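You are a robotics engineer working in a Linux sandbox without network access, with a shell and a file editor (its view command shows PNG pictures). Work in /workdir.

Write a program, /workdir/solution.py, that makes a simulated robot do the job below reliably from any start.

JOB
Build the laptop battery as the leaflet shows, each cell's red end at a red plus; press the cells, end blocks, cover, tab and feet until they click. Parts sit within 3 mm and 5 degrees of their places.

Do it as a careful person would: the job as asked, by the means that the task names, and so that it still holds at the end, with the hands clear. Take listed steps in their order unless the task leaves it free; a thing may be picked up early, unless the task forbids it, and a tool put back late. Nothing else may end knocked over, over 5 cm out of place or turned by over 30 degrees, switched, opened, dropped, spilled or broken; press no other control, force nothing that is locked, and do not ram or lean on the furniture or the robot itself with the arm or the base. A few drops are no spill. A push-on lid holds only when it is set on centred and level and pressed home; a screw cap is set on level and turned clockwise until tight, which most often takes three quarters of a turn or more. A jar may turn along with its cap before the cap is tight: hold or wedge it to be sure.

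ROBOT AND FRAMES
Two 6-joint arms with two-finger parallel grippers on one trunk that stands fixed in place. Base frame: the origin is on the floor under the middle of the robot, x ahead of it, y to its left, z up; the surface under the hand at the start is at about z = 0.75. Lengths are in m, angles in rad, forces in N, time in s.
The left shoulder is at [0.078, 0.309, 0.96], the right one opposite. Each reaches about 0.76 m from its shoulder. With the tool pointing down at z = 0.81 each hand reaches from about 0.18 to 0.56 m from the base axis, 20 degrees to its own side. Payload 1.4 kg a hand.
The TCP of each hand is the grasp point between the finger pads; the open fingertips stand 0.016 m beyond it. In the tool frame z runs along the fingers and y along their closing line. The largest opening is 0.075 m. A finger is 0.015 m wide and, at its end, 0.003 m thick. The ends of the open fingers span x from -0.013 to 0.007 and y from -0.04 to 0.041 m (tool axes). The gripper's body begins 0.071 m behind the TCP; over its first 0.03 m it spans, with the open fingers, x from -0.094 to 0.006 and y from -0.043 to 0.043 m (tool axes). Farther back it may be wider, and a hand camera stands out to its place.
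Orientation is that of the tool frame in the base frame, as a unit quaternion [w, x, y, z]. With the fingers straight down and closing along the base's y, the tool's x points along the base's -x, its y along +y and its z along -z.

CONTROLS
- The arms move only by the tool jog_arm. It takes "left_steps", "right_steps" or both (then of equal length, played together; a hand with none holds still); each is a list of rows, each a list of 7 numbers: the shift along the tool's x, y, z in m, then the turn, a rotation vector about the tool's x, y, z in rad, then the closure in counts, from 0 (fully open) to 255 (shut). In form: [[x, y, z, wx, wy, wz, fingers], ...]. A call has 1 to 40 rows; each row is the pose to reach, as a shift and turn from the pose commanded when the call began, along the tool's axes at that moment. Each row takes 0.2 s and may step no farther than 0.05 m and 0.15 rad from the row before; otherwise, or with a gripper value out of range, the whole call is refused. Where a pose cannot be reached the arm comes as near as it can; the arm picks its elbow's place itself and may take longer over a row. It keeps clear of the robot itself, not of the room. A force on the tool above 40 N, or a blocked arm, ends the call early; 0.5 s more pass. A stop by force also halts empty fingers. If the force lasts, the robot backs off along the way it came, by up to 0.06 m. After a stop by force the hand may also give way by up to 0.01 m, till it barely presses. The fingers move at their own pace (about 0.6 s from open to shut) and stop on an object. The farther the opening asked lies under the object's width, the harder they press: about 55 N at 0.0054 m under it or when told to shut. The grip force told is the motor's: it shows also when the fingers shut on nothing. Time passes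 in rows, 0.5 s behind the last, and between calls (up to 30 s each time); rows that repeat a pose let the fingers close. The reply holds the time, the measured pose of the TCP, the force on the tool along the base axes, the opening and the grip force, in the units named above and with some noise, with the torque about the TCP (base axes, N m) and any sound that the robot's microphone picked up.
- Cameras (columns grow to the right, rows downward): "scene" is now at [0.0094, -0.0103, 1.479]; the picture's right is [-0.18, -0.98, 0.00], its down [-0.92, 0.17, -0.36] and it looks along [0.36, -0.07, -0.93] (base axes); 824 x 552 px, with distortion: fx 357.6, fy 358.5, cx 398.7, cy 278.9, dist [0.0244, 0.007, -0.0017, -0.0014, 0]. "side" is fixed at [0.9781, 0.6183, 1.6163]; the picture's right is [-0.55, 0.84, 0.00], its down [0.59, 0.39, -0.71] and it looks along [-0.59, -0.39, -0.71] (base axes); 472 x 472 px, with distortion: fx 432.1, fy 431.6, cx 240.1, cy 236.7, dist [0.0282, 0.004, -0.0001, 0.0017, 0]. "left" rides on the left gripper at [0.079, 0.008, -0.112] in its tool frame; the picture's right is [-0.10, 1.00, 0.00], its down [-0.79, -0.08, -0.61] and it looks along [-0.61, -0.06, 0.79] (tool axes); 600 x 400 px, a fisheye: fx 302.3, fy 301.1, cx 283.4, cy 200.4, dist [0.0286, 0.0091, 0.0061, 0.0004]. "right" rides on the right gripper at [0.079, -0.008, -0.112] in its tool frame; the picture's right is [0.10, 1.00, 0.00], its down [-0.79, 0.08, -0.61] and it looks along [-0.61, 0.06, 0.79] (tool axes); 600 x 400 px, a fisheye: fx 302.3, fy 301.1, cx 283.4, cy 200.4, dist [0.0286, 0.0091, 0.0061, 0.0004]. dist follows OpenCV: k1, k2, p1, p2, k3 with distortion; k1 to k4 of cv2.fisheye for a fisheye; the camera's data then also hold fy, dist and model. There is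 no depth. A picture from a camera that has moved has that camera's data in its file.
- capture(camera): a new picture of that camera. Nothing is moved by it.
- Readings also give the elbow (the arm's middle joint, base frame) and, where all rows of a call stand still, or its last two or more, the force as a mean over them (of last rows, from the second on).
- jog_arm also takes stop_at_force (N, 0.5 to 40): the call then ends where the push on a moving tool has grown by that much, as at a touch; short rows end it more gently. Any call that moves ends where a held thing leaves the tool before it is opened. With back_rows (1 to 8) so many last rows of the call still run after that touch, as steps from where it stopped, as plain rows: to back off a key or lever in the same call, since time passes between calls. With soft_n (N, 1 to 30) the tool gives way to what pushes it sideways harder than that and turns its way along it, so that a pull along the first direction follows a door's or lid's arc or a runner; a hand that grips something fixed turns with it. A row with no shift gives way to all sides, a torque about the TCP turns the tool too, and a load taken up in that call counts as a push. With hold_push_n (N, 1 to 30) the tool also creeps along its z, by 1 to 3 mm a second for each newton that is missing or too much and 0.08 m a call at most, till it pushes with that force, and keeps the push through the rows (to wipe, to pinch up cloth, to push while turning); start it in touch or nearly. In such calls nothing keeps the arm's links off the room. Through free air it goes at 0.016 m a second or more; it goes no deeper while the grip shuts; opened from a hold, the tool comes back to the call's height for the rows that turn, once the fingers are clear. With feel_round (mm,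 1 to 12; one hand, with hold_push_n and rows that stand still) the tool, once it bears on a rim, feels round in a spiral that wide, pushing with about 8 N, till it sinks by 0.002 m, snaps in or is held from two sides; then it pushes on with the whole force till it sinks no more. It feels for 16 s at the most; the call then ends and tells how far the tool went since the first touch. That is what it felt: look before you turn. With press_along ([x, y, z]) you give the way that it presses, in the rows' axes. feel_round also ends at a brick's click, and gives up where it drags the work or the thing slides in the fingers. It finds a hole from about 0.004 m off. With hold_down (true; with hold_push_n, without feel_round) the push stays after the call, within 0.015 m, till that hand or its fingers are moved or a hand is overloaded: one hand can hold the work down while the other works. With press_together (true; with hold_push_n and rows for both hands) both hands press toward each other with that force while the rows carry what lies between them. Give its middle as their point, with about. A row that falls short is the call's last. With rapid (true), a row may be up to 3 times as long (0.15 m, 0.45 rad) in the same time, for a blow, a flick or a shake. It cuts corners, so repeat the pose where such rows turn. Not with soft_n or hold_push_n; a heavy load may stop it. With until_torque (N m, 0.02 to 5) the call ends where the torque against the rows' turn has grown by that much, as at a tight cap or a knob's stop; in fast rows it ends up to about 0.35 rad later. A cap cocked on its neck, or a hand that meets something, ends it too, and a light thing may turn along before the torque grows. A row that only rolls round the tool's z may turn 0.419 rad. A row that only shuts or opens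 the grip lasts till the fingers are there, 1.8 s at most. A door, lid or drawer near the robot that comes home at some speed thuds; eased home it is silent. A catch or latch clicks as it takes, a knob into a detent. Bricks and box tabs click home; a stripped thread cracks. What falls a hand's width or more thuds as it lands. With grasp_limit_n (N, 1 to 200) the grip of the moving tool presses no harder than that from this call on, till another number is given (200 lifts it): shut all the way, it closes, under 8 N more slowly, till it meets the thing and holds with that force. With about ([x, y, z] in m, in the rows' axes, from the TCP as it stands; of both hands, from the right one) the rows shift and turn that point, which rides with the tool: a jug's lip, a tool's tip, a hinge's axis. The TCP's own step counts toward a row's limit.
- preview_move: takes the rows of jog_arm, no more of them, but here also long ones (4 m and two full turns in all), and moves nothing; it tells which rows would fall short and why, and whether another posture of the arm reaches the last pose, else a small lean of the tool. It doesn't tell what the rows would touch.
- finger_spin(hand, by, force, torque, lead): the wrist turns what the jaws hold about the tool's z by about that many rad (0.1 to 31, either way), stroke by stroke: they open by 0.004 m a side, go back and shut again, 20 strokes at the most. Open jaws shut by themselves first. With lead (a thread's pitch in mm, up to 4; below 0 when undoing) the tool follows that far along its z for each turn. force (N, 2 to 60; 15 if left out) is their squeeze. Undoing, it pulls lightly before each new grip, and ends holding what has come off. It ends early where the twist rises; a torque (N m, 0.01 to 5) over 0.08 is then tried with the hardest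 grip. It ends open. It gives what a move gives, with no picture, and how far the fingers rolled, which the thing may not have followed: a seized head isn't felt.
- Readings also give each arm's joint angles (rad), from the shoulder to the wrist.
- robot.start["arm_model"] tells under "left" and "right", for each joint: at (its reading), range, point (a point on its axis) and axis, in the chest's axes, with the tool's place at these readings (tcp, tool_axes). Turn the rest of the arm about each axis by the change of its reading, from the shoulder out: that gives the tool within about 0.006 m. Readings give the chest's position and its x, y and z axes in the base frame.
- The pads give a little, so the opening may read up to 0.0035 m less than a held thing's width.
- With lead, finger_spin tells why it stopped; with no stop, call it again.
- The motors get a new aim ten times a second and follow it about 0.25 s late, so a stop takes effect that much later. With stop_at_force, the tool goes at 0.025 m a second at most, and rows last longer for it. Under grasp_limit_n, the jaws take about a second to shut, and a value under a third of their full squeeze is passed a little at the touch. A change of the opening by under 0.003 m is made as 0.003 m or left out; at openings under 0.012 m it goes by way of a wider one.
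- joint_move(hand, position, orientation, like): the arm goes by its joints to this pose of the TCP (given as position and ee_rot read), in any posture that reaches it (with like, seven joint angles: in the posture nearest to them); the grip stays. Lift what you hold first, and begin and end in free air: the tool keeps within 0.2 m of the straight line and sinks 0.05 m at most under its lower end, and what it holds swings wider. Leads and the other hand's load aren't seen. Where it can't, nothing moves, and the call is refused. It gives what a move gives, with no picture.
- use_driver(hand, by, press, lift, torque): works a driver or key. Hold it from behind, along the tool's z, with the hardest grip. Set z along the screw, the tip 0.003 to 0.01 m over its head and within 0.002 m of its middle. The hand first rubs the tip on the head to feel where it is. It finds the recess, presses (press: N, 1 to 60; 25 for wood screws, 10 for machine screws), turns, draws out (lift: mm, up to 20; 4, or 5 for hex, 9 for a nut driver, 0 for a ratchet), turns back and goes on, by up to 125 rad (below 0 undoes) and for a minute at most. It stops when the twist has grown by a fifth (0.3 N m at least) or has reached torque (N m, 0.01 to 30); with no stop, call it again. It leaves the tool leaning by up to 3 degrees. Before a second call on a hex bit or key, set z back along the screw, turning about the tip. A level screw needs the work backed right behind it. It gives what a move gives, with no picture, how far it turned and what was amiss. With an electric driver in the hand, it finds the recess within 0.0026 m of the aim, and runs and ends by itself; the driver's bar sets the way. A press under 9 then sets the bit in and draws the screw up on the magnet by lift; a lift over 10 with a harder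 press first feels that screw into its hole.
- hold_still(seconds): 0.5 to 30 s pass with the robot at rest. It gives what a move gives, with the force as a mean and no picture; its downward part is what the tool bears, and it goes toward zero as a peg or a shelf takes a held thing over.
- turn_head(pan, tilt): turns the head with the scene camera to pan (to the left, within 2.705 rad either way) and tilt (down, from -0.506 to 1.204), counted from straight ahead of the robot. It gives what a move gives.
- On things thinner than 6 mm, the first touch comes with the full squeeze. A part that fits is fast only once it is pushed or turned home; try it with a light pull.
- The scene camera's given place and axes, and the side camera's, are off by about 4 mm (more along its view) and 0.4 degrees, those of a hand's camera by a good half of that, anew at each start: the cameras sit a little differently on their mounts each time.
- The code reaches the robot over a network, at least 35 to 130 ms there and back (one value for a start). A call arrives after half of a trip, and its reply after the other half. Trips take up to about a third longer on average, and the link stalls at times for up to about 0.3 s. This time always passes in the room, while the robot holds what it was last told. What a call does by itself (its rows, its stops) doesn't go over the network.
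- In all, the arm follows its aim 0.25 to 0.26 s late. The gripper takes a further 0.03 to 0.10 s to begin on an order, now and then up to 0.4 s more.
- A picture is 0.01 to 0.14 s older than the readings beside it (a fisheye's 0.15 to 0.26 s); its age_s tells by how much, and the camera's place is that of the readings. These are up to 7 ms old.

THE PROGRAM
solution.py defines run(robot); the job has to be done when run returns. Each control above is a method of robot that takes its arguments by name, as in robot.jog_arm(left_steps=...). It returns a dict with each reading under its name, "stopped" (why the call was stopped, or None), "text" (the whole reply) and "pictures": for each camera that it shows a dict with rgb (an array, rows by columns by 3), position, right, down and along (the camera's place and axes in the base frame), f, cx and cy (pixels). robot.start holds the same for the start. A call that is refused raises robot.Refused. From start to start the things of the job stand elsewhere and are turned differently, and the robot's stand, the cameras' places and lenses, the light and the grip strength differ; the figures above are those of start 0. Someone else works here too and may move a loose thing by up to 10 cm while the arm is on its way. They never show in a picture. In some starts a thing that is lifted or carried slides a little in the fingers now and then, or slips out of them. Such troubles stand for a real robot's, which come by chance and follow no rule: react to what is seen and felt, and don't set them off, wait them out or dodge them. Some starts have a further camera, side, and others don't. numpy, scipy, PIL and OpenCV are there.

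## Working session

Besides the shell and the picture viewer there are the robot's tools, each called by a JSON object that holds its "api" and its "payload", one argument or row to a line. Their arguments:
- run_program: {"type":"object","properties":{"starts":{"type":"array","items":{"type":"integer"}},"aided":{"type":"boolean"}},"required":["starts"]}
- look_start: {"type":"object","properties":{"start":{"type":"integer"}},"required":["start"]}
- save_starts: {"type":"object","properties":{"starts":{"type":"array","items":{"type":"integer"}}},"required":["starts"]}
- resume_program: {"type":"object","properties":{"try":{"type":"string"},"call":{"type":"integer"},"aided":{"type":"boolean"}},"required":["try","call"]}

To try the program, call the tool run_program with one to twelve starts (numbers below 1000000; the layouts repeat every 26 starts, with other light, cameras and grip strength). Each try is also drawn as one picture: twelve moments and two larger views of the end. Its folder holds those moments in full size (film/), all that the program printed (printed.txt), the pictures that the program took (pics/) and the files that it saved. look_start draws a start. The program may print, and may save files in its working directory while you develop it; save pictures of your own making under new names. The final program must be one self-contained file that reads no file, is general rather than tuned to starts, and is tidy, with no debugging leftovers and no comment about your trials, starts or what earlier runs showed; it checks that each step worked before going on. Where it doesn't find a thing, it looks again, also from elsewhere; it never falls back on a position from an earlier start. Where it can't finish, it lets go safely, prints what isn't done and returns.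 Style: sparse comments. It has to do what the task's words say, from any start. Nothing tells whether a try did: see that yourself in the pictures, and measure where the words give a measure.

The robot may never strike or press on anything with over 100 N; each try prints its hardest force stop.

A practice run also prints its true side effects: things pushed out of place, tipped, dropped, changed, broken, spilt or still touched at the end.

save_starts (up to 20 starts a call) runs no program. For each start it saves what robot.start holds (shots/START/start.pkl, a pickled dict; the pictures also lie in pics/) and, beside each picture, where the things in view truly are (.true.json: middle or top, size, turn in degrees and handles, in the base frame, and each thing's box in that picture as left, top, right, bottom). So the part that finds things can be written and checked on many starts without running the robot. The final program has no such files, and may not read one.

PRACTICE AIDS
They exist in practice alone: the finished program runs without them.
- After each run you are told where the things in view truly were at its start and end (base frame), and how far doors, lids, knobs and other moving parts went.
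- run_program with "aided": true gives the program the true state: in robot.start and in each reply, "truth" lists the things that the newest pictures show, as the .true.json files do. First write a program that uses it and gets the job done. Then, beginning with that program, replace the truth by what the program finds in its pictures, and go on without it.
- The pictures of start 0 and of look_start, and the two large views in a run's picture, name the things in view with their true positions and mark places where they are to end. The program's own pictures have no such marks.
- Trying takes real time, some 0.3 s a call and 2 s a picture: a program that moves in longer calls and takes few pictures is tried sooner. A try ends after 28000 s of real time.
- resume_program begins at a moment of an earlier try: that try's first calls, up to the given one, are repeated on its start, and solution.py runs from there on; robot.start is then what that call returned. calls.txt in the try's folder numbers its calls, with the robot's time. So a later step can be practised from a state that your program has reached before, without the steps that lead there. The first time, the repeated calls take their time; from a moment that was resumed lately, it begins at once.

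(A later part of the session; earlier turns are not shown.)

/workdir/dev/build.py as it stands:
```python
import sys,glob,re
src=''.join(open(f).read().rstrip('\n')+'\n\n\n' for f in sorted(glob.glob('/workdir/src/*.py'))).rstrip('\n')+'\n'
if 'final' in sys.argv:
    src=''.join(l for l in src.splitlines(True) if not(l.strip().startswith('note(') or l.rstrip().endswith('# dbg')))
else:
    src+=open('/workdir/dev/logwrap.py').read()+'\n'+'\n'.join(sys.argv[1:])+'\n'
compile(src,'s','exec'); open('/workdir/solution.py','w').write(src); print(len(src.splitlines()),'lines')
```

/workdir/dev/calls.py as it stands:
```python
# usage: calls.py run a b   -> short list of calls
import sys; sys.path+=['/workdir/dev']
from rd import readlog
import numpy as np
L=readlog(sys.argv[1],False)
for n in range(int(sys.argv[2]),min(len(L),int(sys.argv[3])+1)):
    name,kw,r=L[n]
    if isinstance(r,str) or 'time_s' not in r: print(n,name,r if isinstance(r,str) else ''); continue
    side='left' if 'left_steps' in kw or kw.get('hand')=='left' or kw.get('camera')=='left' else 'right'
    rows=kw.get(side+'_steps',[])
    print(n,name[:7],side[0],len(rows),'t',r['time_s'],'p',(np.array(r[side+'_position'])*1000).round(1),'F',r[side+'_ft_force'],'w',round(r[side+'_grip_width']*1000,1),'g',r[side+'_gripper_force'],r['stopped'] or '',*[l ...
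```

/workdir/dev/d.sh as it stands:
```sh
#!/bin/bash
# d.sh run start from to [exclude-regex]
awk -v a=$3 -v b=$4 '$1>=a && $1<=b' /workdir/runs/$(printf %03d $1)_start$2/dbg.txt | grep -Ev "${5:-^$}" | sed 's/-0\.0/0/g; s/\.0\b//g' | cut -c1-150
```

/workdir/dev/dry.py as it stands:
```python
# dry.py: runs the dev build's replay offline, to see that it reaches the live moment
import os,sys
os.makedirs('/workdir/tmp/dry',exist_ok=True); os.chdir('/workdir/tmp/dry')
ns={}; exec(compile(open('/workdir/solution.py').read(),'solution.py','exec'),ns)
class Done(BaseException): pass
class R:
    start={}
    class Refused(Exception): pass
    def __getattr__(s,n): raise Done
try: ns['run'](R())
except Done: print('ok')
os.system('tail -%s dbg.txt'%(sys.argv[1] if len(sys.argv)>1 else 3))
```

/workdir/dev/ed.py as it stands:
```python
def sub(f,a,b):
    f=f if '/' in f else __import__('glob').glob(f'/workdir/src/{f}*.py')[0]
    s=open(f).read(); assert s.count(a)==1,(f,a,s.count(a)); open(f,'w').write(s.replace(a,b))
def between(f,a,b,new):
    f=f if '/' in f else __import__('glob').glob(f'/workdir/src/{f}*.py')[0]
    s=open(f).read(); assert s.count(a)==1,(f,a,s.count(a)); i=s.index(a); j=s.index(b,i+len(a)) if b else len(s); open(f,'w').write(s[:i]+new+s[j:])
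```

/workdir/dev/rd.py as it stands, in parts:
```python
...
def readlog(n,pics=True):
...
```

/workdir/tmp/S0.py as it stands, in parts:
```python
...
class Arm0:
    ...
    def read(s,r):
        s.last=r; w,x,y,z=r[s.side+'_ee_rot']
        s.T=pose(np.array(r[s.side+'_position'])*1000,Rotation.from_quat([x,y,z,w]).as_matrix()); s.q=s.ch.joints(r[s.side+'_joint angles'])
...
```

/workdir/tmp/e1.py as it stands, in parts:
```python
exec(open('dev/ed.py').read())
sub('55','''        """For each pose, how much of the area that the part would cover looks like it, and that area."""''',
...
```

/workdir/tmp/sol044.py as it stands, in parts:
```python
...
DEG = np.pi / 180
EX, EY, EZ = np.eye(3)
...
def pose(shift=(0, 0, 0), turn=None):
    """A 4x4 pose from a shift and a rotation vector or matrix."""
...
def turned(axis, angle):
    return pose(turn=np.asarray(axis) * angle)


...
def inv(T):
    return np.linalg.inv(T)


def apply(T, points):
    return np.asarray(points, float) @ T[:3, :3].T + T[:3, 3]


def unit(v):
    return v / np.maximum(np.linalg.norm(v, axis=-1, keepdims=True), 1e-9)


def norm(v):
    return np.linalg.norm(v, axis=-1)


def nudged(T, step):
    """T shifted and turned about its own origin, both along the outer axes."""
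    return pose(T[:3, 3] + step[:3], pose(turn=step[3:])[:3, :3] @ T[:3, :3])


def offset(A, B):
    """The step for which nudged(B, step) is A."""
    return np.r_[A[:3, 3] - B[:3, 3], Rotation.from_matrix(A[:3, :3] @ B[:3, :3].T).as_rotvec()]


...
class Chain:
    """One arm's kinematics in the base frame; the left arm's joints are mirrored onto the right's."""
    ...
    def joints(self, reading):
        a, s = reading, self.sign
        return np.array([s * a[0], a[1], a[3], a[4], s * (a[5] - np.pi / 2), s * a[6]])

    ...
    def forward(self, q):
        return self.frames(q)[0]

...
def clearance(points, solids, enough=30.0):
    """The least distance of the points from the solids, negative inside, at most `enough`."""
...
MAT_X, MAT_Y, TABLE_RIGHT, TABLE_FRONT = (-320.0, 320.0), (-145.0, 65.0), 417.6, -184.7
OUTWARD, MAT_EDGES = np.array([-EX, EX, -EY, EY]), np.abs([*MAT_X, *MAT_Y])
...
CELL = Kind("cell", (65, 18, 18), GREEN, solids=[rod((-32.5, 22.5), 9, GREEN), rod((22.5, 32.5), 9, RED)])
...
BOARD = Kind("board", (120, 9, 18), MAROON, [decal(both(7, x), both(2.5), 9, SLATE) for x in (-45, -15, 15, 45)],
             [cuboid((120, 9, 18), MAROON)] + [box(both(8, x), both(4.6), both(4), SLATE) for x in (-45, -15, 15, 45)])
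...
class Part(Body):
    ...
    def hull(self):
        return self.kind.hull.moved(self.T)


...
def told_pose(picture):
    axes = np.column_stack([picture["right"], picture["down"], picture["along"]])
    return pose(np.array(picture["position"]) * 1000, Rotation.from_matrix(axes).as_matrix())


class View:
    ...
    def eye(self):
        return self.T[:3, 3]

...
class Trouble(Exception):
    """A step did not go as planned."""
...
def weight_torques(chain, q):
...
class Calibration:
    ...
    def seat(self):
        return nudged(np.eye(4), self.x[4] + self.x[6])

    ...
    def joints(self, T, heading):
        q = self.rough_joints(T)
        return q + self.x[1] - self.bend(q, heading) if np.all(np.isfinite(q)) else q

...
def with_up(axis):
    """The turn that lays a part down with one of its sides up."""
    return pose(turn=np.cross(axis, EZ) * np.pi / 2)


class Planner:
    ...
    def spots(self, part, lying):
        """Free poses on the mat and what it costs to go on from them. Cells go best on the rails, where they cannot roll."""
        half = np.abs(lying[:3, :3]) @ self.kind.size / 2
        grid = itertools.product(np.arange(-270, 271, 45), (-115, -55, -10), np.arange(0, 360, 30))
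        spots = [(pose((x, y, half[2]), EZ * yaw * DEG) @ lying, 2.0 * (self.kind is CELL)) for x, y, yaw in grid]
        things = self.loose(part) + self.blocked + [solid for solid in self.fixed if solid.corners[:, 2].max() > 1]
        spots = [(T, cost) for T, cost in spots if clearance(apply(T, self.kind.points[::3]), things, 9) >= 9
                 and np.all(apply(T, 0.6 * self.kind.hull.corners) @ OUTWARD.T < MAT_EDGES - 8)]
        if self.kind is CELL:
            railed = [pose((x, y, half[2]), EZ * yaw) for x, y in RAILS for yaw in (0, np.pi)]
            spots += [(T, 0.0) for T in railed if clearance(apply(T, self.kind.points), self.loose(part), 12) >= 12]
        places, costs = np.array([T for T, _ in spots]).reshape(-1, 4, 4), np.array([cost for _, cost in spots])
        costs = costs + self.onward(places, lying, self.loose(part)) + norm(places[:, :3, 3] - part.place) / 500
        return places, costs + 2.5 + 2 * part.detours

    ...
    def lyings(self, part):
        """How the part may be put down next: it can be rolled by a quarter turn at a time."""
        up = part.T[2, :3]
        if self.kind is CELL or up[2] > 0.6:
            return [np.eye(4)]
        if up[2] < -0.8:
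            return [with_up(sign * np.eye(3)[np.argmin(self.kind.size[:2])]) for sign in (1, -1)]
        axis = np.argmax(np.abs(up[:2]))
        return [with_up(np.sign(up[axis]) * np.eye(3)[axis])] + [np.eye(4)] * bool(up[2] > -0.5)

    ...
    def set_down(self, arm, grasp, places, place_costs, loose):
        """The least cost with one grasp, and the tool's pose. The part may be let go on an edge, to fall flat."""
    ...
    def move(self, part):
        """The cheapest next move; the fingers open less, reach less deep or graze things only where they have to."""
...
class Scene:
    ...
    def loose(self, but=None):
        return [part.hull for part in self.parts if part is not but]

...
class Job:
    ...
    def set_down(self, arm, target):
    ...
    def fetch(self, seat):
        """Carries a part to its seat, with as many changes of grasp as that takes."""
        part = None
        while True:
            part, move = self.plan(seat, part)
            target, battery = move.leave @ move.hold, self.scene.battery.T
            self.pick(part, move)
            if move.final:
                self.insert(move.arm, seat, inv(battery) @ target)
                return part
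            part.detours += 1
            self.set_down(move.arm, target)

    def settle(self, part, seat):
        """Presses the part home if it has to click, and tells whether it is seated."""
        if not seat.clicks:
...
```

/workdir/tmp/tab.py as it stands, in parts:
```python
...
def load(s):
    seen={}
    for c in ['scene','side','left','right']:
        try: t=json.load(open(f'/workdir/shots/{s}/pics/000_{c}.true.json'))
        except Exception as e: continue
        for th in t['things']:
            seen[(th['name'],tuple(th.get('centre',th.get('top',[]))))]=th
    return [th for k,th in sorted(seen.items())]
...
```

```bash
cd /workdir && cat src/20_kin.py
```

```text
# ---------------------------------------------------------------- kinematics

UPPER_ARM, FOREARM, FOREARM_BEND, WRIST_LINK = 264.0, np.hypot(60, 245), np.arctan2(60, 245), 74.0
WRIST_TO_TCP = np.array([44.0, 0, 166.2])
HAND_BALLS, BALL_RADII = np.array([(-41, 0, -62), (-24, 0, -16), (88, 0, -117)]), np.array([82, 63, 26])
JOINT_LOW = np.array([-2.5, -1.535, 0.30, -1.535, -1.535, -2.059])
JOINT_HIGH = np.array([2.5, 2.059, 3.054, 1.535, 1.535, 2.059])


class Chain:
    """One arm's kinematics in the base frame; the left arm's joints are mirrored onto the right's."""

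    def __init__(self, side):
        self.sign = 1 if side == "right" else -1
        self.root = np.array([60.0, -300.0 * self.sign, 960.0])

    def joints(self, reading):
        a, s = reading, self.sign
        return np.array([s * a[0], a[1], a[3], a[4], s * (a[5] - np.pi / 2), s * a[6]])

    def frames(self, q):
        links = (self.root, (20, 0, 0), (0, 0, UPPER_ARM), (-60, 0, 245), (0, 0, WRIST_LINK), (0, 0, 0))
        T, points, axes = np.eye(4), [], []
        for link, axis, angle in zip(links, (EZ, EY, EY, EY, EX, EZ), q):
            T = T @ pose(link, axis * angle)
            points.append(T[:3, 3])
            axes.append(T[:3, :3] @ axis)
        return T @ pose(WRIST_TO_TCP), np.array(points), np.array(axes)

    def forward(self, q):
        return self.frames(q)[0]

    def jacobian(self, q):
        T, points, axes = self.frames(q)
        return np.vstack([np.cross(axes, T[:3, 3] - points).T, axes.T])

    def room(self, T):
        """How far the hand stays from the robot's platform and shoulder, for one pose or a stack of them."""
        x, y, z = np.moveaxis(HAND_BALLS @ np.swapaxes(T[..., :3, :3], -1, -2) + T[..., None, :3, 3], -1, 0)
        platform = np.stack([x - 153, np.abs(y) - 423, z - 842], -1)
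        shoulder = np.stack([np.hypot(x - self.root[0], y - self.root[1]) - 51, z - 980], -1)
        return np.min(np.minimum(norm(np.maximum(platform, 0)), norm(np.maximum(shoulder, 0))) - BALL_RADII, -1)

    def inverse(self, T):
        """Joint angles for one pose or a stack of them; NaN where the arm is too short."""
        R = T[..., :3, :3]
        wrist = T[..., :3, 3] - R @ WRIST_TO_TCP - self.root
        q1 = np.arctan2(wrist[..., 1], wrist[..., 0])
        c, s = np.cos(q1)[..., None], np.sin(q1)[..., None]
        ahead, aside = c * R[..., 0, :] + s * R[..., 1, :], c * R[..., 1, :] - s * R[..., 0, :]
        pitch = np.arctan2(ahead[..., 2], R[..., 2, 2]) % (2 * np.pi)
        out = np.hypot(wrist[..., 0], wrist[..., 1]) - 20 - WRIST_LINK * np.sin(pitch)
        up = wrist[..., 2] - WRIST_LINK * np.cos(pitch)
        cosine = (out ** 2 + up ** 2 - UPPER_ARM ** 2 - FOREARM ** 2) / (2 * UPPER_ARM * FOREARM)
        bend = np.arccos(np.where(np.abs(cosine) <= 1, cosine, np.nan))
        q2 = np.arctan2(out, up) - np.arctan2(FOREARM * np.sin(bend), UPPER_ARM + FOREARM * np.cos(bend))
        q3 = bend + FOREARM_BEND
        q5 = -np.arcsin(np.clip(aside[..., 2], -1, 1))
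        return np.stack([q1, q2, q3, pitch - q2 - q3, q5, np.arctan2(aside[..., 0], aside[..., 1])], -1)
```

```bash
cd /workdir && cat dev/ed.py && cat dev/rd.py && python3 - <<'E'
exec(open('dev/ed.py').read())
sub('70','''        """Free poses on the mat and what it costs to go on from them. Cells go best on the rails, where they cannot roll."""
        half = np.abs(lying[:3, :3]) @ self.kind.size / 2
        grid = itertools.product(np.arange(-270, 271, 45), (-115, -55, -10), np.arange(0, 360, 30))
''','''        """Free poses on the mat and what it costs to go on from them. Cells go best on the rails, where they cannot roll.

        A fallen board is too long to be rolled in the fingers: it is let go on the mat's brink, to topple upright.
        """
        half, brink = np.abs(lying[:3, :3]) @ self.kind.size / 2, self.kind is BOARD and lying[2, 2] < 0.5
        rows, yaws = ([MAT_Y[0] - 2.5], [180 * (lying[1, 2] < 0)]) if brink else ((-115, -55, -10), np.arange(0, 360, 30))
        grid = itertools.product(np.arange(-270, 271, 45), rows, yaws)
''')
sub('70','''                 and np.all(apply(T, 0.6 * self.kind.hull.corners) @ OUTWARD.T < MAT_EDGES - 8)]''','''                 and (brink or np.all(apply(T, 0.6 * self.kind.hull.corners) @ OUTWARD.T < MAT_EDGES - 8))]''')
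sub('70','''        if up[2] < -0.8:
            return [with_up(''','''        if up[2] < -0.8 and self.kind is BOARD:
            return [turned(EX, np.pi)]
        if up[2] < -0.8:
            return [with_up(''')
sub('90','''        part = None
        while True:
''','''        part = None
        for _ in range(6):
''')
sub('90','''            self.set_down(move.arm, target)

''','''            self.set_down(move.arm, target)
        raise Trouble(f"no grasp brings the {seat.kind.name} to its seat")

''')
E
grep -n "while" src/*.py
```

```text
def sub(f,a,b):
    f=f if '/' in f else __import__('glob').glob(f'/workdir/src/{f}*.py')[0]
    s=open(f).read(); assert s.count(a)==1,(f,a,s.count(a)); open(f,'w').write(s.replace(a,b))
def between(f,a,b,new):
    f=f if '/' in f else __import__('glob').glob(f'/workdir/src/{f}*.py')[0]
    s=open(f).read(); assert s.count(a)==1,(f,a,s.count(a)); i=s.index(a); j=s.index(b,i+len(a)) if b else len(s); open(f,'w').write(s[:i]+new+s[j:])
import pickle,cv2,glob
def rundir(n):
    a,_,b=str(n).partition('.')
    return sorted(glob.glob(f'/workdir/runs/{int(a):03d}_start{b or "*"}'))[0]
def readlog(n,pics=True):
    out=[]
    with open(rundir(n)+'/log.pkl','rb') as f:
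        while True:
            try: e=pickle.load(f)
            except Exception: break
            if isinstance(e[2],dict) and pics:
                for p in e[2]['pictures'].values(): p['rgb']=cv2.imdecode(p['rgb'],1)
            out.append(e)
    return out
src/70_plan.py:7:    part is dragged to its place, and the height of its sole meanwhile, just under the rim.
src/80_scene.py:22:    """What lies where, as the cameras show it. One arm works at a time while the other is parked."""
```

```bash
cd /workdir && python3 - <<'E'
import pickle,os
for name,n in (('log.pkl',400),('vposes.pkl',110)):
    p='runs/044_start100/'+name
    with open(p,'rb') as f:
        for i in range(n): pickle.load(f)
        pos=f.tell()
    os.truncate(p,pos)
E
python3 dev/build.py "_REPLAY=('44.100',317)" "_UNTIL='board'" && timeout 500 python3 dev/dry.py 2>&1 | tail -3
```

```text
2132 lines
Trouble: the right arm stopped short: stopped in row 1 (right hand): the held thing left the tool; the commanded pose is now the measured one
calls 318 sim s 623 MB 255 real s 95 cpu s 168
ok
```

{"api": "resume_program", "payload": {
  "try": "044_start100",
  "call": 317,
  "aided": true
}}

```text
start 100: the program ran to its end; ended at 911 s after 114 calls; force stops 0; side effects: none; picture: runs/045_start100/film.png
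truly, at the start (base frame, m): red protection board middle [0.615, -0.104, 0.76], turned -100.0 degrees; yellow thermal cutout middle [0.381, -0.328, 0.769], turned -17.0 degrees; green round cell middle [0.518, 0.155, 0.769], turned -111.0 degrees; green round cell middle [0.474, 0.082, 0.769], turned 81.0 degrees; green round cell middle [0.546, 0.168, 0.769], turned 81.0 degrees; green round cell middle [0.531, 0.073, 0.769], turned -99.0 degrees; green round cell middle [0.603, 0.159, 0.769], turned -99.0 degrees; green round cell middle [0.588, 0.064, 0.769], turned -99.0 degrees; blue contact block middle [0.484, -0.48, 0.757], turned -83.0 degrees; white charge gauge middle [0.566, -0.438, 0.763], turned 86.0 degrees; black battery cover middle [0.445, -0.098, 0.768], turned -99.0 degrees; orange release tab middle [0.361, -0.263, 0.761], turned -145.0 degrees; grey battery foot middle [0.337, -0.457, 0.755], turned -166.0 degrees; grey battery foot middle [0.407, -0.468, 0.755], turned 71.0 degrees; battery mat board middle [0.502, -0.107, 0.758], turned -99.0 degrees; battery leaflet middle [0.633, 0.465, 0.883], turned -79.0 degrees
truly, at the end (base frame, m): red protection board middle [0.547, -0.084, 0.772], turned -99.0 degrees; yellow thermal cutout middle [0.381, -0.329, 0.769], turned -17.0 degrees; green round cell middle [0.559, -0.116, 0.772], turned -100.0 degrees; green round cell middle [0.548, -0.184, 0.772], turned -100.0 degrees; green round cell middle [0.514, -0.179, 0.772], turned -100.0 degrees; green round cell middle [0.569, -0.048, 0.772], turned -98.0 degrees; green round cell middle [0.535, -0.042, 0.772], turned -100.0 degrees; green round cell middle [0.524, -0.11, 0.772], turned -100.0 degrees; blue contact block middle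 [0.524, -0.227, 0.772], turned 80.0 degrees; white charge gauge middle [0.56, 0.001, 0.773], turned 79.0 degrees; black battery cover middle [0.445, -0.098, 0.768], turned -99.0 degrees; orange release tab middle [0.36, -0.263, 0.761], turned -145.0 degrees; grey battery foot middle [0.337, -0.457, 0.755], turned -166.0 degrees; grey battery foot middle [0.407, -0.468, 0.755], turned 71.0 degrees; battery leaflet middle [0.633, 0.465, 0.883], turned -79.0 degrees
truly, parts that move: f five key slides from 0 (shut) to 2 (open) mm: -0 at the start, -0 to -0 on the way, -0 at the end; f four key slides from 0 (shut) to 2 (open) mm: -0 at the start, -0 to -0 on the way, -0 at the end; fan wheel turns from 0 (shut) to 360 (open) degrees: -0 at the start, -0 to -0 on the way, -0 at the end; f one key slides from 0 (shut) to 2 (open) mm: -0 at the start, -0 to -0 on the way, -0 at the end; f six key slides from 0 (shut) to 2 (open) mm: -0 at the start, -0 to -0 on the way, -0 at the end; num key slides from 0 (shut) to 2 (open) mm: -0 at the start, -0 to -0 on the way, -0 at the end; scr key slides from 0 (shut) to 2 (open) mm: -0 at the start, -0 to -0 on the way, -0 at the end; prt key slides from 0 (shut) to 2 (open) mm: -0 at the start, -0 to -0 on the way, -0 at the end
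==== live from here
Trouble: the right arm stopped short: stopped in row 1 (right hand): the held thing left the tool; the commanded pose is now the measured one
Trouble: something is in the way of the left hand
Trouble: the grasp of the board failed
Trouble: the grasp of the board failed
The battery is built.
calls 431 sim s 911 MB 262 real s 371 cpu s 156
```

```bash
cd /workdir && dev/d.sh 45 100 331 431 "found|shell|look|head|hold"
```

```text
331 measure board 0.93 True [-7.4 63.9 4.5 90 0 -9.1] TRUE [-7.4 64.1 4] y-9 t90
331 refine board 0.50/602 True [-7.4 63.6 4.3 89 0 -9.4] TRUE [-7.4 64.1 4] y-9 t90
331 plan left 60.04 False take [-35.2 60 17.7 141.5 26.1 151.3] leave [-243.1 -147.5 20.4 180 32 0] 
338 refine board 0.49/500 True [-7.6 64 4 88.8 0 -9.5] TRUE [-7.4 64.1 4] y-9 t90
339 landed [3.6 0.2 6.9 0.7 -0.5 -0.6] 
341 landed [1.9 -0.1 6.9 0.3 -0.2 0.1] 
343 landed [2.9 3.1 7.4 0.9 -0.6 -0.2] 
345 landed [2.4 3.9 7.2 1.4 -0.3 -0.4] 
346 TROUBLE something is in the way of the left hand 
362 measure board 1.18 True [-6.7 71.3 -0.1 43.6 -0.3 -0.3] TRUE [-6.7 72.3 -1] y0 t46
362 refine board 0.60/363 True [-6 71.1 -0.2 43.7 -0.7 -0.8] TRUE [-6.7 72.3 -1] y0 t46
364 measure board 1.08 True [-6.9 71 0.3 135.6 -0.7 -179.3] TRUE [-6.7 72.3 -1] y0 t46
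364 refine board 0.56/331 True [-6.6 70.9 0.2 -44.5 -0.7 -179.5] TRUE [-6.7 72.3 -1] y0 t46
364 plan right 12.64 True take [-3.4 61.9 19.5 -161.8 16 5.4] leave [-27.3 -1.8 36.7 -173.8 15.9 1.7] 
367 refine board 0.50/530 True [-6.5 72.1 -0.1 -43.7 0 179.9] TRUE [-6.7 72.3 -1] y0 t46
368 landed [-1.7 -2.4 0.9 -0.2 0 0.6] 
370 landed [-0.7 -2.4 0.8 -0.1 -0.2 0.1] 
371 width 0.00 9.00 10.00 
373 TROUBLE the grasp of the board failed 
384 measure board 0.93 True [-7.8 68.6 5.2 126.9 6 174.7] TRUE [-6.3 76.4 -1] y2 t53
384 refine board 0.41/449 True [-2.7 69.5 5.2 -50.5 4 178.4] TRUE [-6.3 76.4 -1] y2 t53
386 measure board 0.88 True [-6 73.5 1.3 -51.5 2.1 -179.7] TRUE [-6.3 76.4 -1] y2 t53
386 refine board 0.46/370 True [-6.3 74.1 0.7 -51.1 1.8 -179.4] TRUE [-6.3 76.4 -1] y2 t53
386 plan right 13.67 True take [16.3 63.3 19.4 -153.6 23.6 12.6] leave [-7.1 -0.1 36.6 -180 28 0] 
389 refine board 0.39/419 True [-4.6 75.1 0.6 -50.8 1.1 -178.3] TRUE [-6.3 76.4 -1] y2 t53
390 landed [-3.2 0.2 0.9 0.2 -0.2 0.2] 
392 landed [-2.3 -1.6 1.1 0.2 -0.2 0.1] 
394 landed [-2.9 -0.8 0.8 0.3 0.3 -0.1] 
395 width 0.00 9.00 6.00 
397 TROUBLE the grasp of the board failed 
408 measure board 0.92 True [-7.8 77.7 0.6 -54.1 1.6 -176.6] TRUE [-7.9 80.2 -1] y5 t55
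408 refine board 0.51/488 True [-7.3 78.8 -0.4 -54 1 -176] TRUE [-7.9 80.2 -1] y5 t55
410 measure board 0.86 True [-7.8 79.1 -0.6 -54.1 0.5 -175.4] TRUE [-7.9 80.2 -1] y5 t55
410 refine board 0.52/491 True [-7.8 79.7 -1.5 -52.7 0.3 -175.2] TRUE [-7.9 80.2 -1] y5 t55
410 plan right 5.75 True take [33.2 69.3 12.9 -135.9 20.5 23.9] leave [10 -0.1 34.8 -180 28 0] 
413 refine board 0.44/330 True [-7.8 79.8 -1.5 -52.9 0.1 -175] TRUE [-7.9 80.2 -1] y5 t55
414 landed [-0.5 1.4 0.6 0.3 0.2 0.2] 
415 width 7.90 9.00 6.00 
423 read [-0.2 1 -3 0.2 -0.2 0.1] 
424 eased in [1 1] [-0.7 0.5 -3 0.2 0.3 0.4] [] [-30.4 0.4 12 -0.2 -0.3 -179.6] TRUE [-29.8 0.8 12] y0 t0
424 tips 14.82 
429 in seat 0.67 0.67 [0.1 0.6 -0.3 0.4 0.1 0.3] [-30.1 0.5 11.7 -0.4 -0.1 -179.7] TRUE [-29.8 0.8 12] y0 t0
```

```bash
cd /workdir && python3 - <<'E'
exec(open('dev/ed.py').read())
between('70','''    def spots(self, part, lying):''','''        if self.kind is CELL:
            railed''','''    def spots(self, part, lying):
        """Free poses on the mat and what it costs to go on from them. Cells go best on the rails, where they cannot roll.

        A fallen board is too long to be rolled in the fingers: it is let go on the mat's brink, to topple upright.
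        """
        half, xs = np.abs(lying[:3, :3]) @ self.kind.size / 2, np.arange(-270, 271, 45)
        flat = [pose((x, y, half[2]), EZ * yaw * DEG) @ lying for x, y, yaw in itertools.product(xs, (-115, -55, -10), range(0, 360, 30))]
        spots = [(T, 2.0 * (self.kind is CELL)) for T in flat if np.all(apply(T, 0.6 * self.kind.hull.corners) @ OUTWARD.T < MAT_EDGES - 8)]
        if self.kind is BOARD and lying[2, 2] < 0.5:
            spots = [(T, 9 - 3 * T[1, 2]) for T, _ in spots]
            spots += [(pose((x, MAT_Y[0] - 2.5, half[2]), EZ * np.pi * (lying[1, 2] < 0)) @ lying, 0.0) for x in xs]
        things = self.loose(part) + self.blocked + [solid for solid in self.fixed if solid.corners[:, 2].max() > 1]
        spots = [(T, cost) for T, cost in spots if clearance(apply(T, self.kind.points[::3]), things, 9) >= 9]
''')
E
python3 dev/build.py "_REPLAY=('44.100',317)" "_UNTIL='board'"
```

```text
2133 lines
```

{"api": "resume_program", "payload": {
  "try": "044_start100",
  "call": 317,
  "aided": true
}}

```text
start 100: the program ran to its end; ended at 796 s after 72 calls; force stops 0; side effects: none; picture: runs/046_start100/film.png
truly, at the start (base frame, m): red protection board middle [0.615, -0.104, 0.76], turned -100.0 degrees; yellow thermal cutout middle [0.381, -0.328, 0.769], turned -17.0 degrees; green round cell middle [0.518, 0.155, 0.769], turned -111.0 degrees; green round cell middle [0.474, 0.082, 0.769], turned 81.0 degrees; green round cell middle [0.546, 0.168, 0.769], turned 81.0 degrees; green round cell middle [0.531, 0.073, 0.769], turned -99.0 degrees; green round cell middle [0.603, 0.159, 0.769], turned -99.0 degrees; green round cell middle [0.588, 0.064, 0.769], turned -99.0 degrees; blue contact block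 middle [0.484, -0.48, 0.757], turned -83.0 degrees; white charge gauge middle [0.566, -0.438, 0.763], turned 86.0 degrees; black battery cover middle [0.445, -0.098, 0.768], turned -99.0 degrees; orange release tab middle [0.361, -0.263, 0.761], turned -145.0 degrees; grey battery foot middle [0.337, -0.457, 0.755], turned -166.0 degrees; grey battery foot middle [0.407, -0.468, 0.755], turned 71.0 degrees; battery mat board middle [0.502, -0.107, 0.758], turned -99.0 degrees; battery leaflet middle [0.633, 0.465, 0.883], turned -79.0 degrees
truly, at the end (base frame, m): red protection board middle [0.546, -0.083, 0.772], turned 81.0 degrees; yellow thermal cutout middle [0.381, -0.329, 0.769], turned -17.0 degrees; green round cell middle [0.558, -0.116, 0.772], turned -100.0 degrees; green round cell middle [0.547, -0.184, 0.772], turned -100.0 degrees; green round cell middle [0.513, -0.178, 0.772], turned -100.0 degrees; green round cell middle [0.569, -0.048, 0.772], turned -98.0 degrees; green round cell middle [0.535, -0.042, 0.772], turned -100.0 degrees; green round cell middle [0.524, -0.11, 0.772], turned -100.0 degrees; blue contact block middle [0.523, -0.227, 0.772], turned 79.0 degrees; white charge gauge middle [0.559, 0.001, 0.773], turned 79.0 degrees; black battery cover middle [0.445, -0.098, 0.768], turned -99.0 degrees; orange release tab middle [0.36, -0.263, 0.761], turned -145.0 degrees; grey battery foot middle [0.337, -0.457, 0.755], turned -166.0 degrees; grey battery foot middle [0.407, -0.468, 0.755], turned 71.0 degrees; battery leaflet middle [0.633, 0.465, 0.883], turned -79.0 degrees
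truly, parts that move: esc key slides from 0 (shut) to 2 (open) mm: -0 at the start, -0 to -0 on the way, -0 at the end; fan wheel turns from 0 (shut) to 360 (open) degrees: -0 at the start, -0 to -0 on the way, -0 at the end; front left heat sink screw turns from 0 (shut) to 2320 (open) degrees: 0 at the start, 0 to 0 on the way, 0 at the end; front right heat sink screw turns from 0 (shut) to 2320 (open) degrees: 0 at the start, 0 to 0 on the way, 0 at the end
==== live from here
Trouble: the right arm stopped short: stopped in row 1 (right hand): the held thing left the tool; the commanded pose is now the measured one
The battery is built.
calls 389 sim s 796 MB 254 real s 251 cpu s 116
```

```bash
cd /workdir && dev/d.sh 46 100 331 600 "found|shell|look|head|hold|refine" | head -70
```

```text
331 measure board 0.90 True [-7.6 64.2 4.5 90 0 -9.1] TRUE [-7.4 64.1 4] y-9 t90
331 plan right 40.93 False take [0.6 61.1 19.3 -174.2 31.9 -6.2] leave [216.6 -10 19.6 180 32 180] 
335 landed [-0.1 0 0.3 0 -0.1 0] 
336 width 17.20 18.00 10.00 
343 set down [0.4 -0.2 0.3 0.1 0.3 -0.4] 
348 measure board 1.04 True [225 -10.3 4.5 90 0 179.6] TRUE [225.1 -10.4 4] y179 t90
350 measure board 1.05 True [225.2 -10.3 4.5 90 0 178.7] TRUE [225.1 -10.4 4] y179 t90
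350 plan right 34.27 False take [225.7 -9.8 19.1 179.2 3.9 -1.1] leave [0.6 -147.5 19.2 180 4 0] 
354 landed [-0.3 -0.5 0 -0.2 0.2 0.2] 
355 width 17.20 18.00 16.00 
362 set down [1.2 -1 -0.6 -0.1 0 0] 
368 measure board 1.12 True [2.8 -157.8 -1 0 0 179.7] TRUE [0.4 -157.4 -1] y-180 t0
368 plan right 0.82 True take [3.7 -158 18.9 -179.8 19.8 -0.3] leave [-27.1 -1.6 34.9 -173.6 19.9 2.2] 
372 landed [0.1 0.9 0.5 0 0 0.1] 
373 width 7.90 9.00 10.00 
381 read [-1 -1 -1.9 -0.2 -0.1 0.1] 
382 eased in [1 1] [-1.2 -1.1 -2.4 -0.1 0 0.3] [] [-31.3 -0.6 12.6 -5.9 0.1 -179.8] TRUE [-30.6 -0.3 13] y-180 t6
382 tips 16.59 
387 in seat 0.65 0.66 [-0.4 0.6 -0.3 0.4 0.1 0.2] [-30.6 0.2 11.7 -0.4 -0.1 -179.8] TRUE [-30.6 -0.3 12] y-180 t0
```

```bash
cd /workdir && cat > tmp/k1.py <<'E'
exec(open('/workdir/dev/common.py').read())
import re,os
rows=[]
for d in sorted(glob.glob('/workdir/runs/03[57]_*')+glob.glob('/workdir/runs/044_*')):
    r=os.path.basename(d); run=f"{int(r[:3])}.{r.split('start')[1]}"
    L=readlog(run,False)
    VP={}
    with open(d+'/vposes.pkl','rb') as f:
        while True:
            try: n,T,h=pickle.load(f)
            except Exception: break
            VP[n]=T
    for line in open(d+'/dbg.txt'):
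        m=re.match(r'(\d+) look (\w) ([\d.]+)/(\d+) ([\d.]+)/(\d+) \[(.*)\]',line)
        if not m: continue
        n=int(m[1])
        if n>=len(L) or n not in VP: break
        side={'l':'left','r':'right'}[m[2]]; ch=Chain(side)
        rep=L[n][2] if side+'_joint angles' in L[n][2] else L[n-1][2]
        q=ch.joints(rep[side+'_joint angles']); o=np.array(m[7].split(),float)
        rows.append((run,n,side,q,o,[float(m[i]) for i in (3,4,5,6)],VP[n],told_pose(L[n][2]['pictures'][side])))
pickle.dump(rows,open('/workdir/tmp/looks.pkl','wb')); print(len(rows))
E
python3 tmp/k1.py; cat > tmp/k2.py <<'E'
exec(open('/workdir/dev/common.py').read())
R=pickle.load(open('/workdir/tmp/looks.pkl','rb'))
A=[]
for run,n,side,q,o,s,V,told in R:
    if n<22: continue
    Rwb=V[:3,:3]@told[:3,:3].T
    rad=unit((Rwb@np.array([np.cos(q[0]),np.sin(q[0]),0]))*(1,1,0)); tan=np.cross(EZ,rad)
    A.append([*q,np.degrees(np.pi-q[1]-q[2]-q[3]),o[:3]@rad,o[:3]@tan,o[2],o[3:]@tan])
    if abs(A[-1][7])>4.5 or abs(A[-1][8])>5: print(run,n,side[0],np.array(A[-1]),s)
A=np.array(A)
for lo,hi in ((.3,.6),(.6,.7),(.7,.85),(.85,1),(1,1.3),(1.3,1.7),(1.7,2.1),(2.1,3)):
    k=(A[:,2]>lo)&(A[:,2]<=hi); print('elbow',lo,k.sum(),A[k,7:].mean(0),A[k,7:].std(0))
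for lo in range(-40,60,10):
    k=(A[:,6]>lo)&(A[:,6]<=lo+10); print('lean',lo,k.sum(),A[k,7:].mean(0),A[k,7:].std(0))
E
python3 tmp/k2.py 2>/dev/null | tail -60
```

```text
4523
35.58 22 r [-0.12  0.98  0.99  1.03 -0.02  0.05  7.88  4.63  0.2   0.4  -0.02] [0.62, 114.0, 0.78, 219.0]
35.77 160 l [-0.23  0.96  0.99  1.05  0.03 -0.03  8.34 -4.51 -1.67 -0.8   0.59] [0.68, 399.0, 0.73, 215.0]
37.82 697 r [ 0.64  0.69  1.71  0.29  0.25  0.3  26.28 -3.36  6.41  3.5  -0.46] [0.69, 641.0, 0.63, 188.0]
37.97 110 r [ 0.51  1.27  0.67  0.47 -0.41 -0.94 42.38 -5.65  2.72 -1.5   0.06] [0.64, 242.0, 0.66, 441.0]
37.97 213 r [ 0.15  1.11  0.93  0.7  -0.7  -1.23 22.55  0.97  8.83  2.6  -0.78] [0.3, 32.0, 0.34, 870.0]
44.101 405 r [ 0.47  1.24  0.73  0.38 -0.1   0.08 45.24 -7.24  5.74 -0.9   0.25] [0.5, 93.0, 0.57, 534.0]
44.101 416 r [ 0.56  0.97  0.99  0.56  0.01  0.03 35.61  6.   -5.55 -1.2  -0.26] [0.67, 284.0, 0.63, 404.0]
44.101 433 r [ 0.47  1.25  0.69  0.41 -0.09  0.08 45.47 -7.78  6.52  1.2  -0.13] [0.52, 90.0, 0.57, 537.0]
44.101 444 r [ 0.49  0.94  1.06  0.57  0.01  0.03 32.52  8.33 -7.1  -0.7   0.04] [0.69, 228.0, 0.67, 312.0]
44.101 467 r [ 0.52  1.22  0.78  0.32  0.05 -0.06 46.84 -6.03  5.91  0.2   0.54] [0.63, 116.0, 0.56, 558.0]
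44.101 480 r [ 0.57  0.95  1.01  0.55  0.01  0.04 35.5   6.12 -5.92 -0.6  -0.39] [0.67, 286.0, 0.6, 401.0]
44.108 129 r [ 0.41  1.26  0.49  1.08  0.06  0.14 17.74  8.96 -3.6  -7.4   0.78] [0.77, 116.0, 0.76, 963.0]
44.108 149 r [ 0.4   0.98  1.01  0.76 -0.   -0.04 22.21 -5.97  2.76  4.9  -0.37] [0.61, 174.0, 0.73, 707.0]
44.108 343 r [ 0.48  1.32  0.49  1.05 -0.7  -1.29 15.79  5.4  -3.79 -6.1   0.2 ] [0.67, 62.0, 0.42, 530.0]
44.108 371 r [ 0.15  0.9   1.08  0.82  0.01 -0.04 19.57 -6.04  1.86  7.3  -0.42] [0.76, 124.0, 0.67, 342.0]
elbow 0.3 9 [ 1.79 -0.71 -1.79  0.13] [3.24 2.18 2.99 0.27]
elbow 0.6 22 [-0.82  0.36 -0.31  0.01] [1.94 1.62 1.01 0.14]
elbow 0.7 62 [-0.35  0.22  0.02 -0.01] [1.41 1.26 0.86 0.17]
elbow 0.85 379 [-0.03 -0.13 -0.05 -0.01] [0.79 0.88 0.76 0.13]
elbow 1 2290 [-0.05 -0.04 -0.02  0.  ] [0.59 0.63 0.68 0.11]
elbow 1.3 642 [ 0.07  0.01  0.07 -0.01] [0.63 0.56 0.63 0.11]
elbow 1.7 601 [ 0.03  0.06  0.08 -0.01] [0.56 0.57 0.54 0.11]
elbow 2.1 303 [ 0.17 -0.06  0.17 -0.03] [0.54 0.38 0.45 0.11]
lean -40 0 [nan nan nan nan] [nan nan nan nan]
lean -30 8 [ 0.05  0.07  0.1  -0.04] [0.53 0.31 0.23 0.1 ]
lean -20 32 [ 0.39 -0.15  0.17 -0.08] [0.59 0.49 0.29 0.13]
lean -10 375 [ 0.04 -0.04  0.06  0.  ] [0.52 0.53 0.37 0.1 ]
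lean 0 1232 [-0.08  0.03  0.03  0.02] [0.58 0.54 0.54 0.1 ]
lean 10 1000 [-0.01 -0.   -0.01 -0.  ] [0.64 0.57 0.76 0.11]
lean 20 1062 [-0.01 -0.01  0.01 -0.02] [0.62 0.69 0.72 0.12]
lean 30 409 [ 0.19 -0.19 -0.   -0.03] [0.84 0.86 0.78 0.13]
lean 40 185 [-0.06 -0.16 -0.02 -0.02] [1.22 1.11 0.93 0.14]
lean 50 5 [ 0.15  0.21  0.48 -0.09] [0.64 0.57 0.87 0.16]
```

```bash
cd /workdir && dev/d.sh 44 108 118 152 "found|shell"; python3 dev/calls.py 44.108 125 133 | cut -c1-160; grep mount runs/044_start10[18]/dbg.txt
```

```text
121 look r 0.69/109 0.76/792 [2.2 0.9 -0.2 0 -0.1 -0.1] 
121 hold 0.22/320 [-0.1 0 0.1 0.1 0 0.1] 18.90 
121 hold 0.21/332 [-0.2 0.1 2.3 0.2 -4.2 -0.1] 18.90 
123 read [1.2 4.3 2.1 0.3 -0.4 0] 
124 look r 0.78/106 0.71/697 [1.6 0.2 0.1 0 0 0] 
124 hold 0.21/315 [-0.1 0 0.1 -0.1 -3.8 -0.1] 18.90 
124 hold 0.31/315 [-2.7 0 2 0 -10 -0.1] 18.90 
124 eased in [1 -1] [1.2 7.1 2.2 10.3 -0.4 0.1] [] [116.6 7.4 16.2 10.3 -0.4 0] TRUE [117.1 8.1 16] y-1 t10
129 RELOCATE 0.35/1056 0.76/1041 0.45/102 0.74/120 [1.9 9 -7.1 -0.9 0.1 -0.3] 
129 look r 0.77/116 0.76/963 [2.2 9.4 -7.4 -0.8 0.1 -0.2] 
129 hold 0.47/323 [-0.1 0 0 0 -0.4 0] 18.90 
129 hold 0.47/323 [-0.2 0 0.2 0.1 -0.6 0] 18.90 
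131 read [0.3 -0.8 1.2 -0.1 0.2 -0.7] 
132 look r 0.62/94 0.71/750 [-0.1 -3.5 2 -0.1 0.2 0.1] 
132 hold 0.47/323 [-0.1 0 0 0 -0.2 0.1] 18.90 
132 hold 0.46/321 [-0.1 0 0.1 0 -0.3 0.1] 18.90 
132 eased in [1 1] [-0.3 -4.3 3.2 0 0.4 -0.7] [] [115.9 -3.9 17.2 -0.1 0.4 -0.7] TRUE [115.7 -1.8 18] y-1 t1
137 look r 0.68/95 0.68/857 [0.2 -1.2 1.8 0.2 -0.1 0.1] 
137 hold 0.46/322 [0 0 0 0 0.2 0] 18.90 
137 hold 0.45/322 [-0.1 0 0.2 0.1 0.2 0] 18.90 
141 look r 0.69/113 0.73/921 [-0.3 -0.6 0.4 0.1 0 0.1] 
141 hold 0.46/322 [0 0 0 0 0 0] 18.90 
141 hold 0.47/324 [-0.2 0 0.3 0 0 0] 18.90 
143 read [0.4 -0.9 0.1 -0.3 0 -0.7] 
144 look r 0.72/101 0.77/787 [-0.3 -0.5 1.2 0.1 0.1 -0.1] 
144 hold 0.43/302 [-0.1 0 0 0 -0.1 0.2] 18.90 
144 hold 0.44/302 [-0.3 0 0.3 0 -0.3 0.2] 18.90 
144 eased in [1 1] [0.2 -0.7 0.6 -0.1 0.1 -1] [] [116 -0.5 14.5 -0.1 0.1 -0.9] TRUE [115.9 -0.9 14] y-1 t1
144 tips 18.30 
149 RELOCATE 0.55/837 0.71/856 0.46/167 0.64/165 [-1.9 -6.1 5.1 0.4 -0.3 0.1] 
149 look r 0.61/174 0.73/707 [-1.9 -6.3 4.9 0.4 -0.2 0] 
149 in seat 0.38 0.40 [0.1 -0.1 1.6 1 0.2 -1.3] [116 -0.4 14 1 0.2 -1.4] TRUE [115.9 -0.9 14] y-1 t0
151 touch [1 -2.7 -0.3 -0.6 -0.3 -0.3] [116.6 -3.6 37.7 180 32 -79.6] 
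152 press 14 [-0.1 0.2 -0.8 0 -0.1 -0.1] ['heard: snap'] 
125 jog_arm r 3 t 275.9 p [580.7 -83.6 804.9] F [2.2, 1.3, -2.7] w 18.9 g 36.3 
126 jog_arm r 1 t 276.8 p [582.4 -82.6 821.2] F [1.5, 1.6, -3.2] w 18.9 g 37.0 
127 jog_arm r 10 t 279.4 p [571.7 -78.3 823.1] F [0.8, -0.1, 1.1] w 18.9 g 36.6 
128 jog_arm r 6 t 281.2 p [571.2 -84.8 813.5] F [8.5, 2.3, -1.7] w 18.9 g 37.1 
129 capture 
130 jog_arm r 17 t 285.9 p [568.2 -87.  813.6] F [10.1, 3.9, -0.8] w 18.9 g 36.1 
131 jog_arm r 31 t 292.7 p [565.9 -87.9 800.8] F [-3.6, -1.3, 1.4] w 18.9 g 36.3 
132 capture 
133 jog_arm r 3 t 294.5 p [565.5 -87.9 817.1] F [0.7, -0.2, -3.8] w 18.9 g 36.4 
runs/044_start101/dbg.txt:7 mount 0.84 [3.1 2.8 -3.5 -0.0 0.1 -0.0] 
runs/044_start101/dbg.txt:16 mount 0.83 [0.1 0.8 -0.8 0.2 -0.0 -0.1] 
runs/044_start108/dbg.txt:7 mount 0.88 [1.0 -1.1 -0.5 0.1 -0.0 -0.0] 
runs/044_start108/dbg.txt:16 mount 0.78 [2.3 -2.1 -1.4 0.1 -0.0 -0.1] 
```

```bash
cd /workdir && cat > tmp/k3.py <<'E'
exec(open('/workdir/dev/common.py').read())
from scipy.optimize import least_squares
R=[r for r in pickle.load(open('/workdir/tmp/looks.pkl','rb')) if r[0]==sys.argv[1] and r[2][0]==sys.argv[2]]
ch=Chain(R[0][2]); Q=np.array([r[3] for r in R]); V=[r[6] for r in R]; W=np.array([weight_torques(ch,q) for q in Q])
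mount=inv(ch.forward(Q[0]))@R[0][7]
print('read misfit',np.abs([offset(ch.forward(q)@mount,r[7])[:3] for q,r in zip(Q,R)]).max(0))
B=V[0]@inv(R[0][7]); B=pose(B[:3,3]*0,EZ*np.arctan2(B[1,0],B[0,0])); B=pose(V[0][:3,3]-apply(B,R[0][7][:3,3]))@B
def res(x):
    x=x.reshape(-1,6)
    return np.array([offset(v,nudged(B@pose(ch.root),x[0])@pose(-ch.root)@ch.forward(q+x[1]+x[2]*w)@nudged(np.eye(4),x[3])@mount) for q,v,w in zip(Q,V,W)])
pr=np.array([[100,100,100,.01,.01,.3],[.05,.05,.05,.08,.08,.1],[1e-5,.003,.003,.01,.01,1e-5],[3,3,3,.01,.01,.01]]).ravel()
s=least_squares(lambda x:np.r_[(res(x*pr)/[.6,.6,.6,.003,.003,.003]).ravel(),x],np.zeros(24),loss='soft_l1',max_nfev=15)
x=s.x*pr; np.set_printoptions(precision=3); print(x.reshape(-1,6)); np.set_printoptions(precision=2); E=res(x); E[:,3:]/=DEG; print(E.std(0))
for r,e in zip(R,E):
    if norm(e[:3])>2.5 or r[3][2]<0.8: print(r[1],r[3],e)
E
python3 tmp/k3.py 44.108 r; python3 tmp/k3.py 44.101 r
```

```text
read misfit [0.74 0.85 1.15]
[[ 14.258 -14.984  18.22    0.009  -0.004   0.023]
 [  0.001  -0.028   0.062  -0.157  -0.007   0.025]
 [ -0.      0.003  -0.002   0.003   0.01    0.   ]
 [ -0.849   1.466   0.785  -0.003  -0.001  -0.   ]]
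[1.61 2.39 1.84 0.19 0.14 0.2 ]
58 [0.73 0.49 2.13 0.02 0.57 0.79] [-4.39  5.83 -1.69 -0.25 -0.24 -0.07]
82 [0.73 0.49 2.14 0.01 0.57 0.79] [-3.82  5.74 -2.12 -0.29 -0.34 -0.15]
111 [0.78 0.55 2.04 0.19 0.73 1.12] [-3.64  0.07 -0.56  0.24 -0.06  0.28]
116 [0.77 0.64 1.99 0.14 0.73 1.13] [-3.96 -1.06 -1.01  0.24 -0.35  0.61]
129 [0.41 1.26 0.49 1.08 0.06 0.14] [ 0.85  7.21 -4.55 -0.58 -0.16  0.18]
132 [0.41 1.17 0.73 0.93 0.07 0.15] [ 0.84  4.68 -2.56 -0.66  0.02  0.25]
137 [0.41 1.16 0.68 0.99 0.07 0.13] [ 2.04  6.67 -3.44 -0.52  0.12 -0.2 ]
141 [0.41 1.17 0.66 1.   0.06 0.12] [ 0.07  5.92 -3.55 -0.31 -0.04  0.06]
144 [0.41 1.2  0.68 0.95 0.08 0.14] [ 0.19  5.72 -2.52 -0.19  0.06  0.21]
343 [ 0.48  1.32  0.49  1.05 -0.7  -1.29] [ 4.08  5.49 -5.88  0.06  0.19 -0.24]
346 [ 0.48  1.28  0.6   0.94 -0.72 -1.29] [-1.34  4.81 -3.31  0.01  0.35  0.27]
351 [ 0.47  1.26  0.55  1.03 -0.7  -1.31] [ 0.01  4.33 -5.72 -0.29  0.15  0.05]
355 [ 0.47  1.25  0.59  1.   -0.7  -1.29] [-0.09  4.54 -5.55 -0.18  0.1   0.2 ]
358 [ 0.48  1.28  0.6   0.96 -0.7  -1.3 ] [ 2.33  4.46 -4.86 -0.03  0.12 -0.09]
405 [ 0.48  0.99  1.06  0.65 -0.01 -0.04] [-2.3  -0.27  1.1   0.08 -0.06  0.07]
530 [ 0.37  0.9   1.32  0.91 -0.79 -1.44] [ 0.38 -1.89  2.34 -0.04 -0.08 -0.08]
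535 [ 0.36  0.95  1.35  0.81 -0.8  -1.4 ] [-1.84 -1.78  1.86 -0.06 -0.07  0.27]
582 [0.02 1.29 0.58 0.77 0.36 0.68] [-1.34  0.19 -0.55  0.08  0.16  0.17]
609 [-0.13  1.22  0.78  0.63 -0.54 -0.91] [-0.58 -0.03 -1.28 -0.08 -0.02 -0.14]
612 [-0.13  1.25  0.8   0.57 -0.55 -0.9 ] [-1.44  0.06 -2.25 -0.19 -0.12  0.1 ]
617 [ 0.03  0.8   1.49  0.43 -0.42 -0.64] [ 0.85 -2.79 -0.17 -0.17  0.34  0.01]
627 [0.24 0.9  1.28 0.72 0.52 0.87] [ 2.19 -1.58  1.51  0.18 -0.03 -0.03]
644 [ 0.45  0.95  1.05  0.7  -0.01 -0.04] [-2.19 -1.46 -0.19  0.19 -0.02  0.03]
656 [-0.24  1.14  0.98  1.07 -0.75 -1.48] [ 2.38 -0.85  0.8   0.21 -0.21 -0.12]
668 [ 0.56  1.    1.02  0.58 -0.01 -0.04] [-2.55 -2.23 -0.1   0.06 -0.02  0.03]
read misfit [0.78 0.7  0.99]
[[-9.119 13.234 -5.016  0.018 -0.002 -0.003]
 [ 0.     0.008 -0.015  0.067  0.004 -0.007]
 [-0.     0.     0.007  0.01   0.012  0.   ]
 [ 1.391 -0.778  1.602 -0.005  0.005  0.   ]]
[1.07 1.97 1.01 0.16 0.13 0.19]
22 [ 0.07  0.93  1.06  0.86 -0.    0.03] [-2.84 -1.03 -0.48 -0.02 -0.07  0.07]
89 [0.52 0.97 1.01 0.6  0.01 0.04] [-2.56 -1.95 -1.48 -0.2  -0.09  0.07]
296 [ 0.05  0.97  1.02  1.03 -0.01  0.02] [-2.6  -1.92  0.89 -0.43 -0.    0.48]
307 [0.67 0.98 1.13 0.33 0.36 0.48] [-2.35  0.55  1.16  0.07  0.07  0.14]
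315 [0.59 0.99 1.02 0.52 0.01 0.05] [-2.53 -1.06  0.92  0.05  0.01  0.16]
350 [0.03 0.99 1.07 0.72 0.05 0.16] [-2.67 -0.93 -0.05 -0.31  0.15  0.38]
405 [ 0.47  1.24  0.73  0.38 -0.1   0.08] [-0.91 -8.01 -0.51 -0.29  0.25  0.24]
433 [ 0.47  1.25  0.69  0.41 -0.09  0.08] [ -1.32 -10.35  -1.68   0.21   0.17   0.14]
467 [ 0.52  1.22  0.78  0.32  0.05 -0.06] [-1.11 -7.64 -1.73 -0.53  0.34  0.25]
522 [ 0.1   0.88  0.98  0.86 -0.01  0.03] [-0.07 -3.11 -0.29  0.05 -0.    0.12]
544 [ 0.07  0.94  1.05  0.84 -0.01  0.02] [-2.38 -1.59 -0.32 -0.26  0.02  0.48]
546 [0.11 0.87 0.98 0.85 0.01 0.03] [-0.63 -2.17 -1.31 -0.36  0.08  0.15]
769 [ 0.07  0.94  1.05  0.83 -0.01  0.03] [-2.23 -1.33 -0.06 -0.3   0.04  0.49]
```

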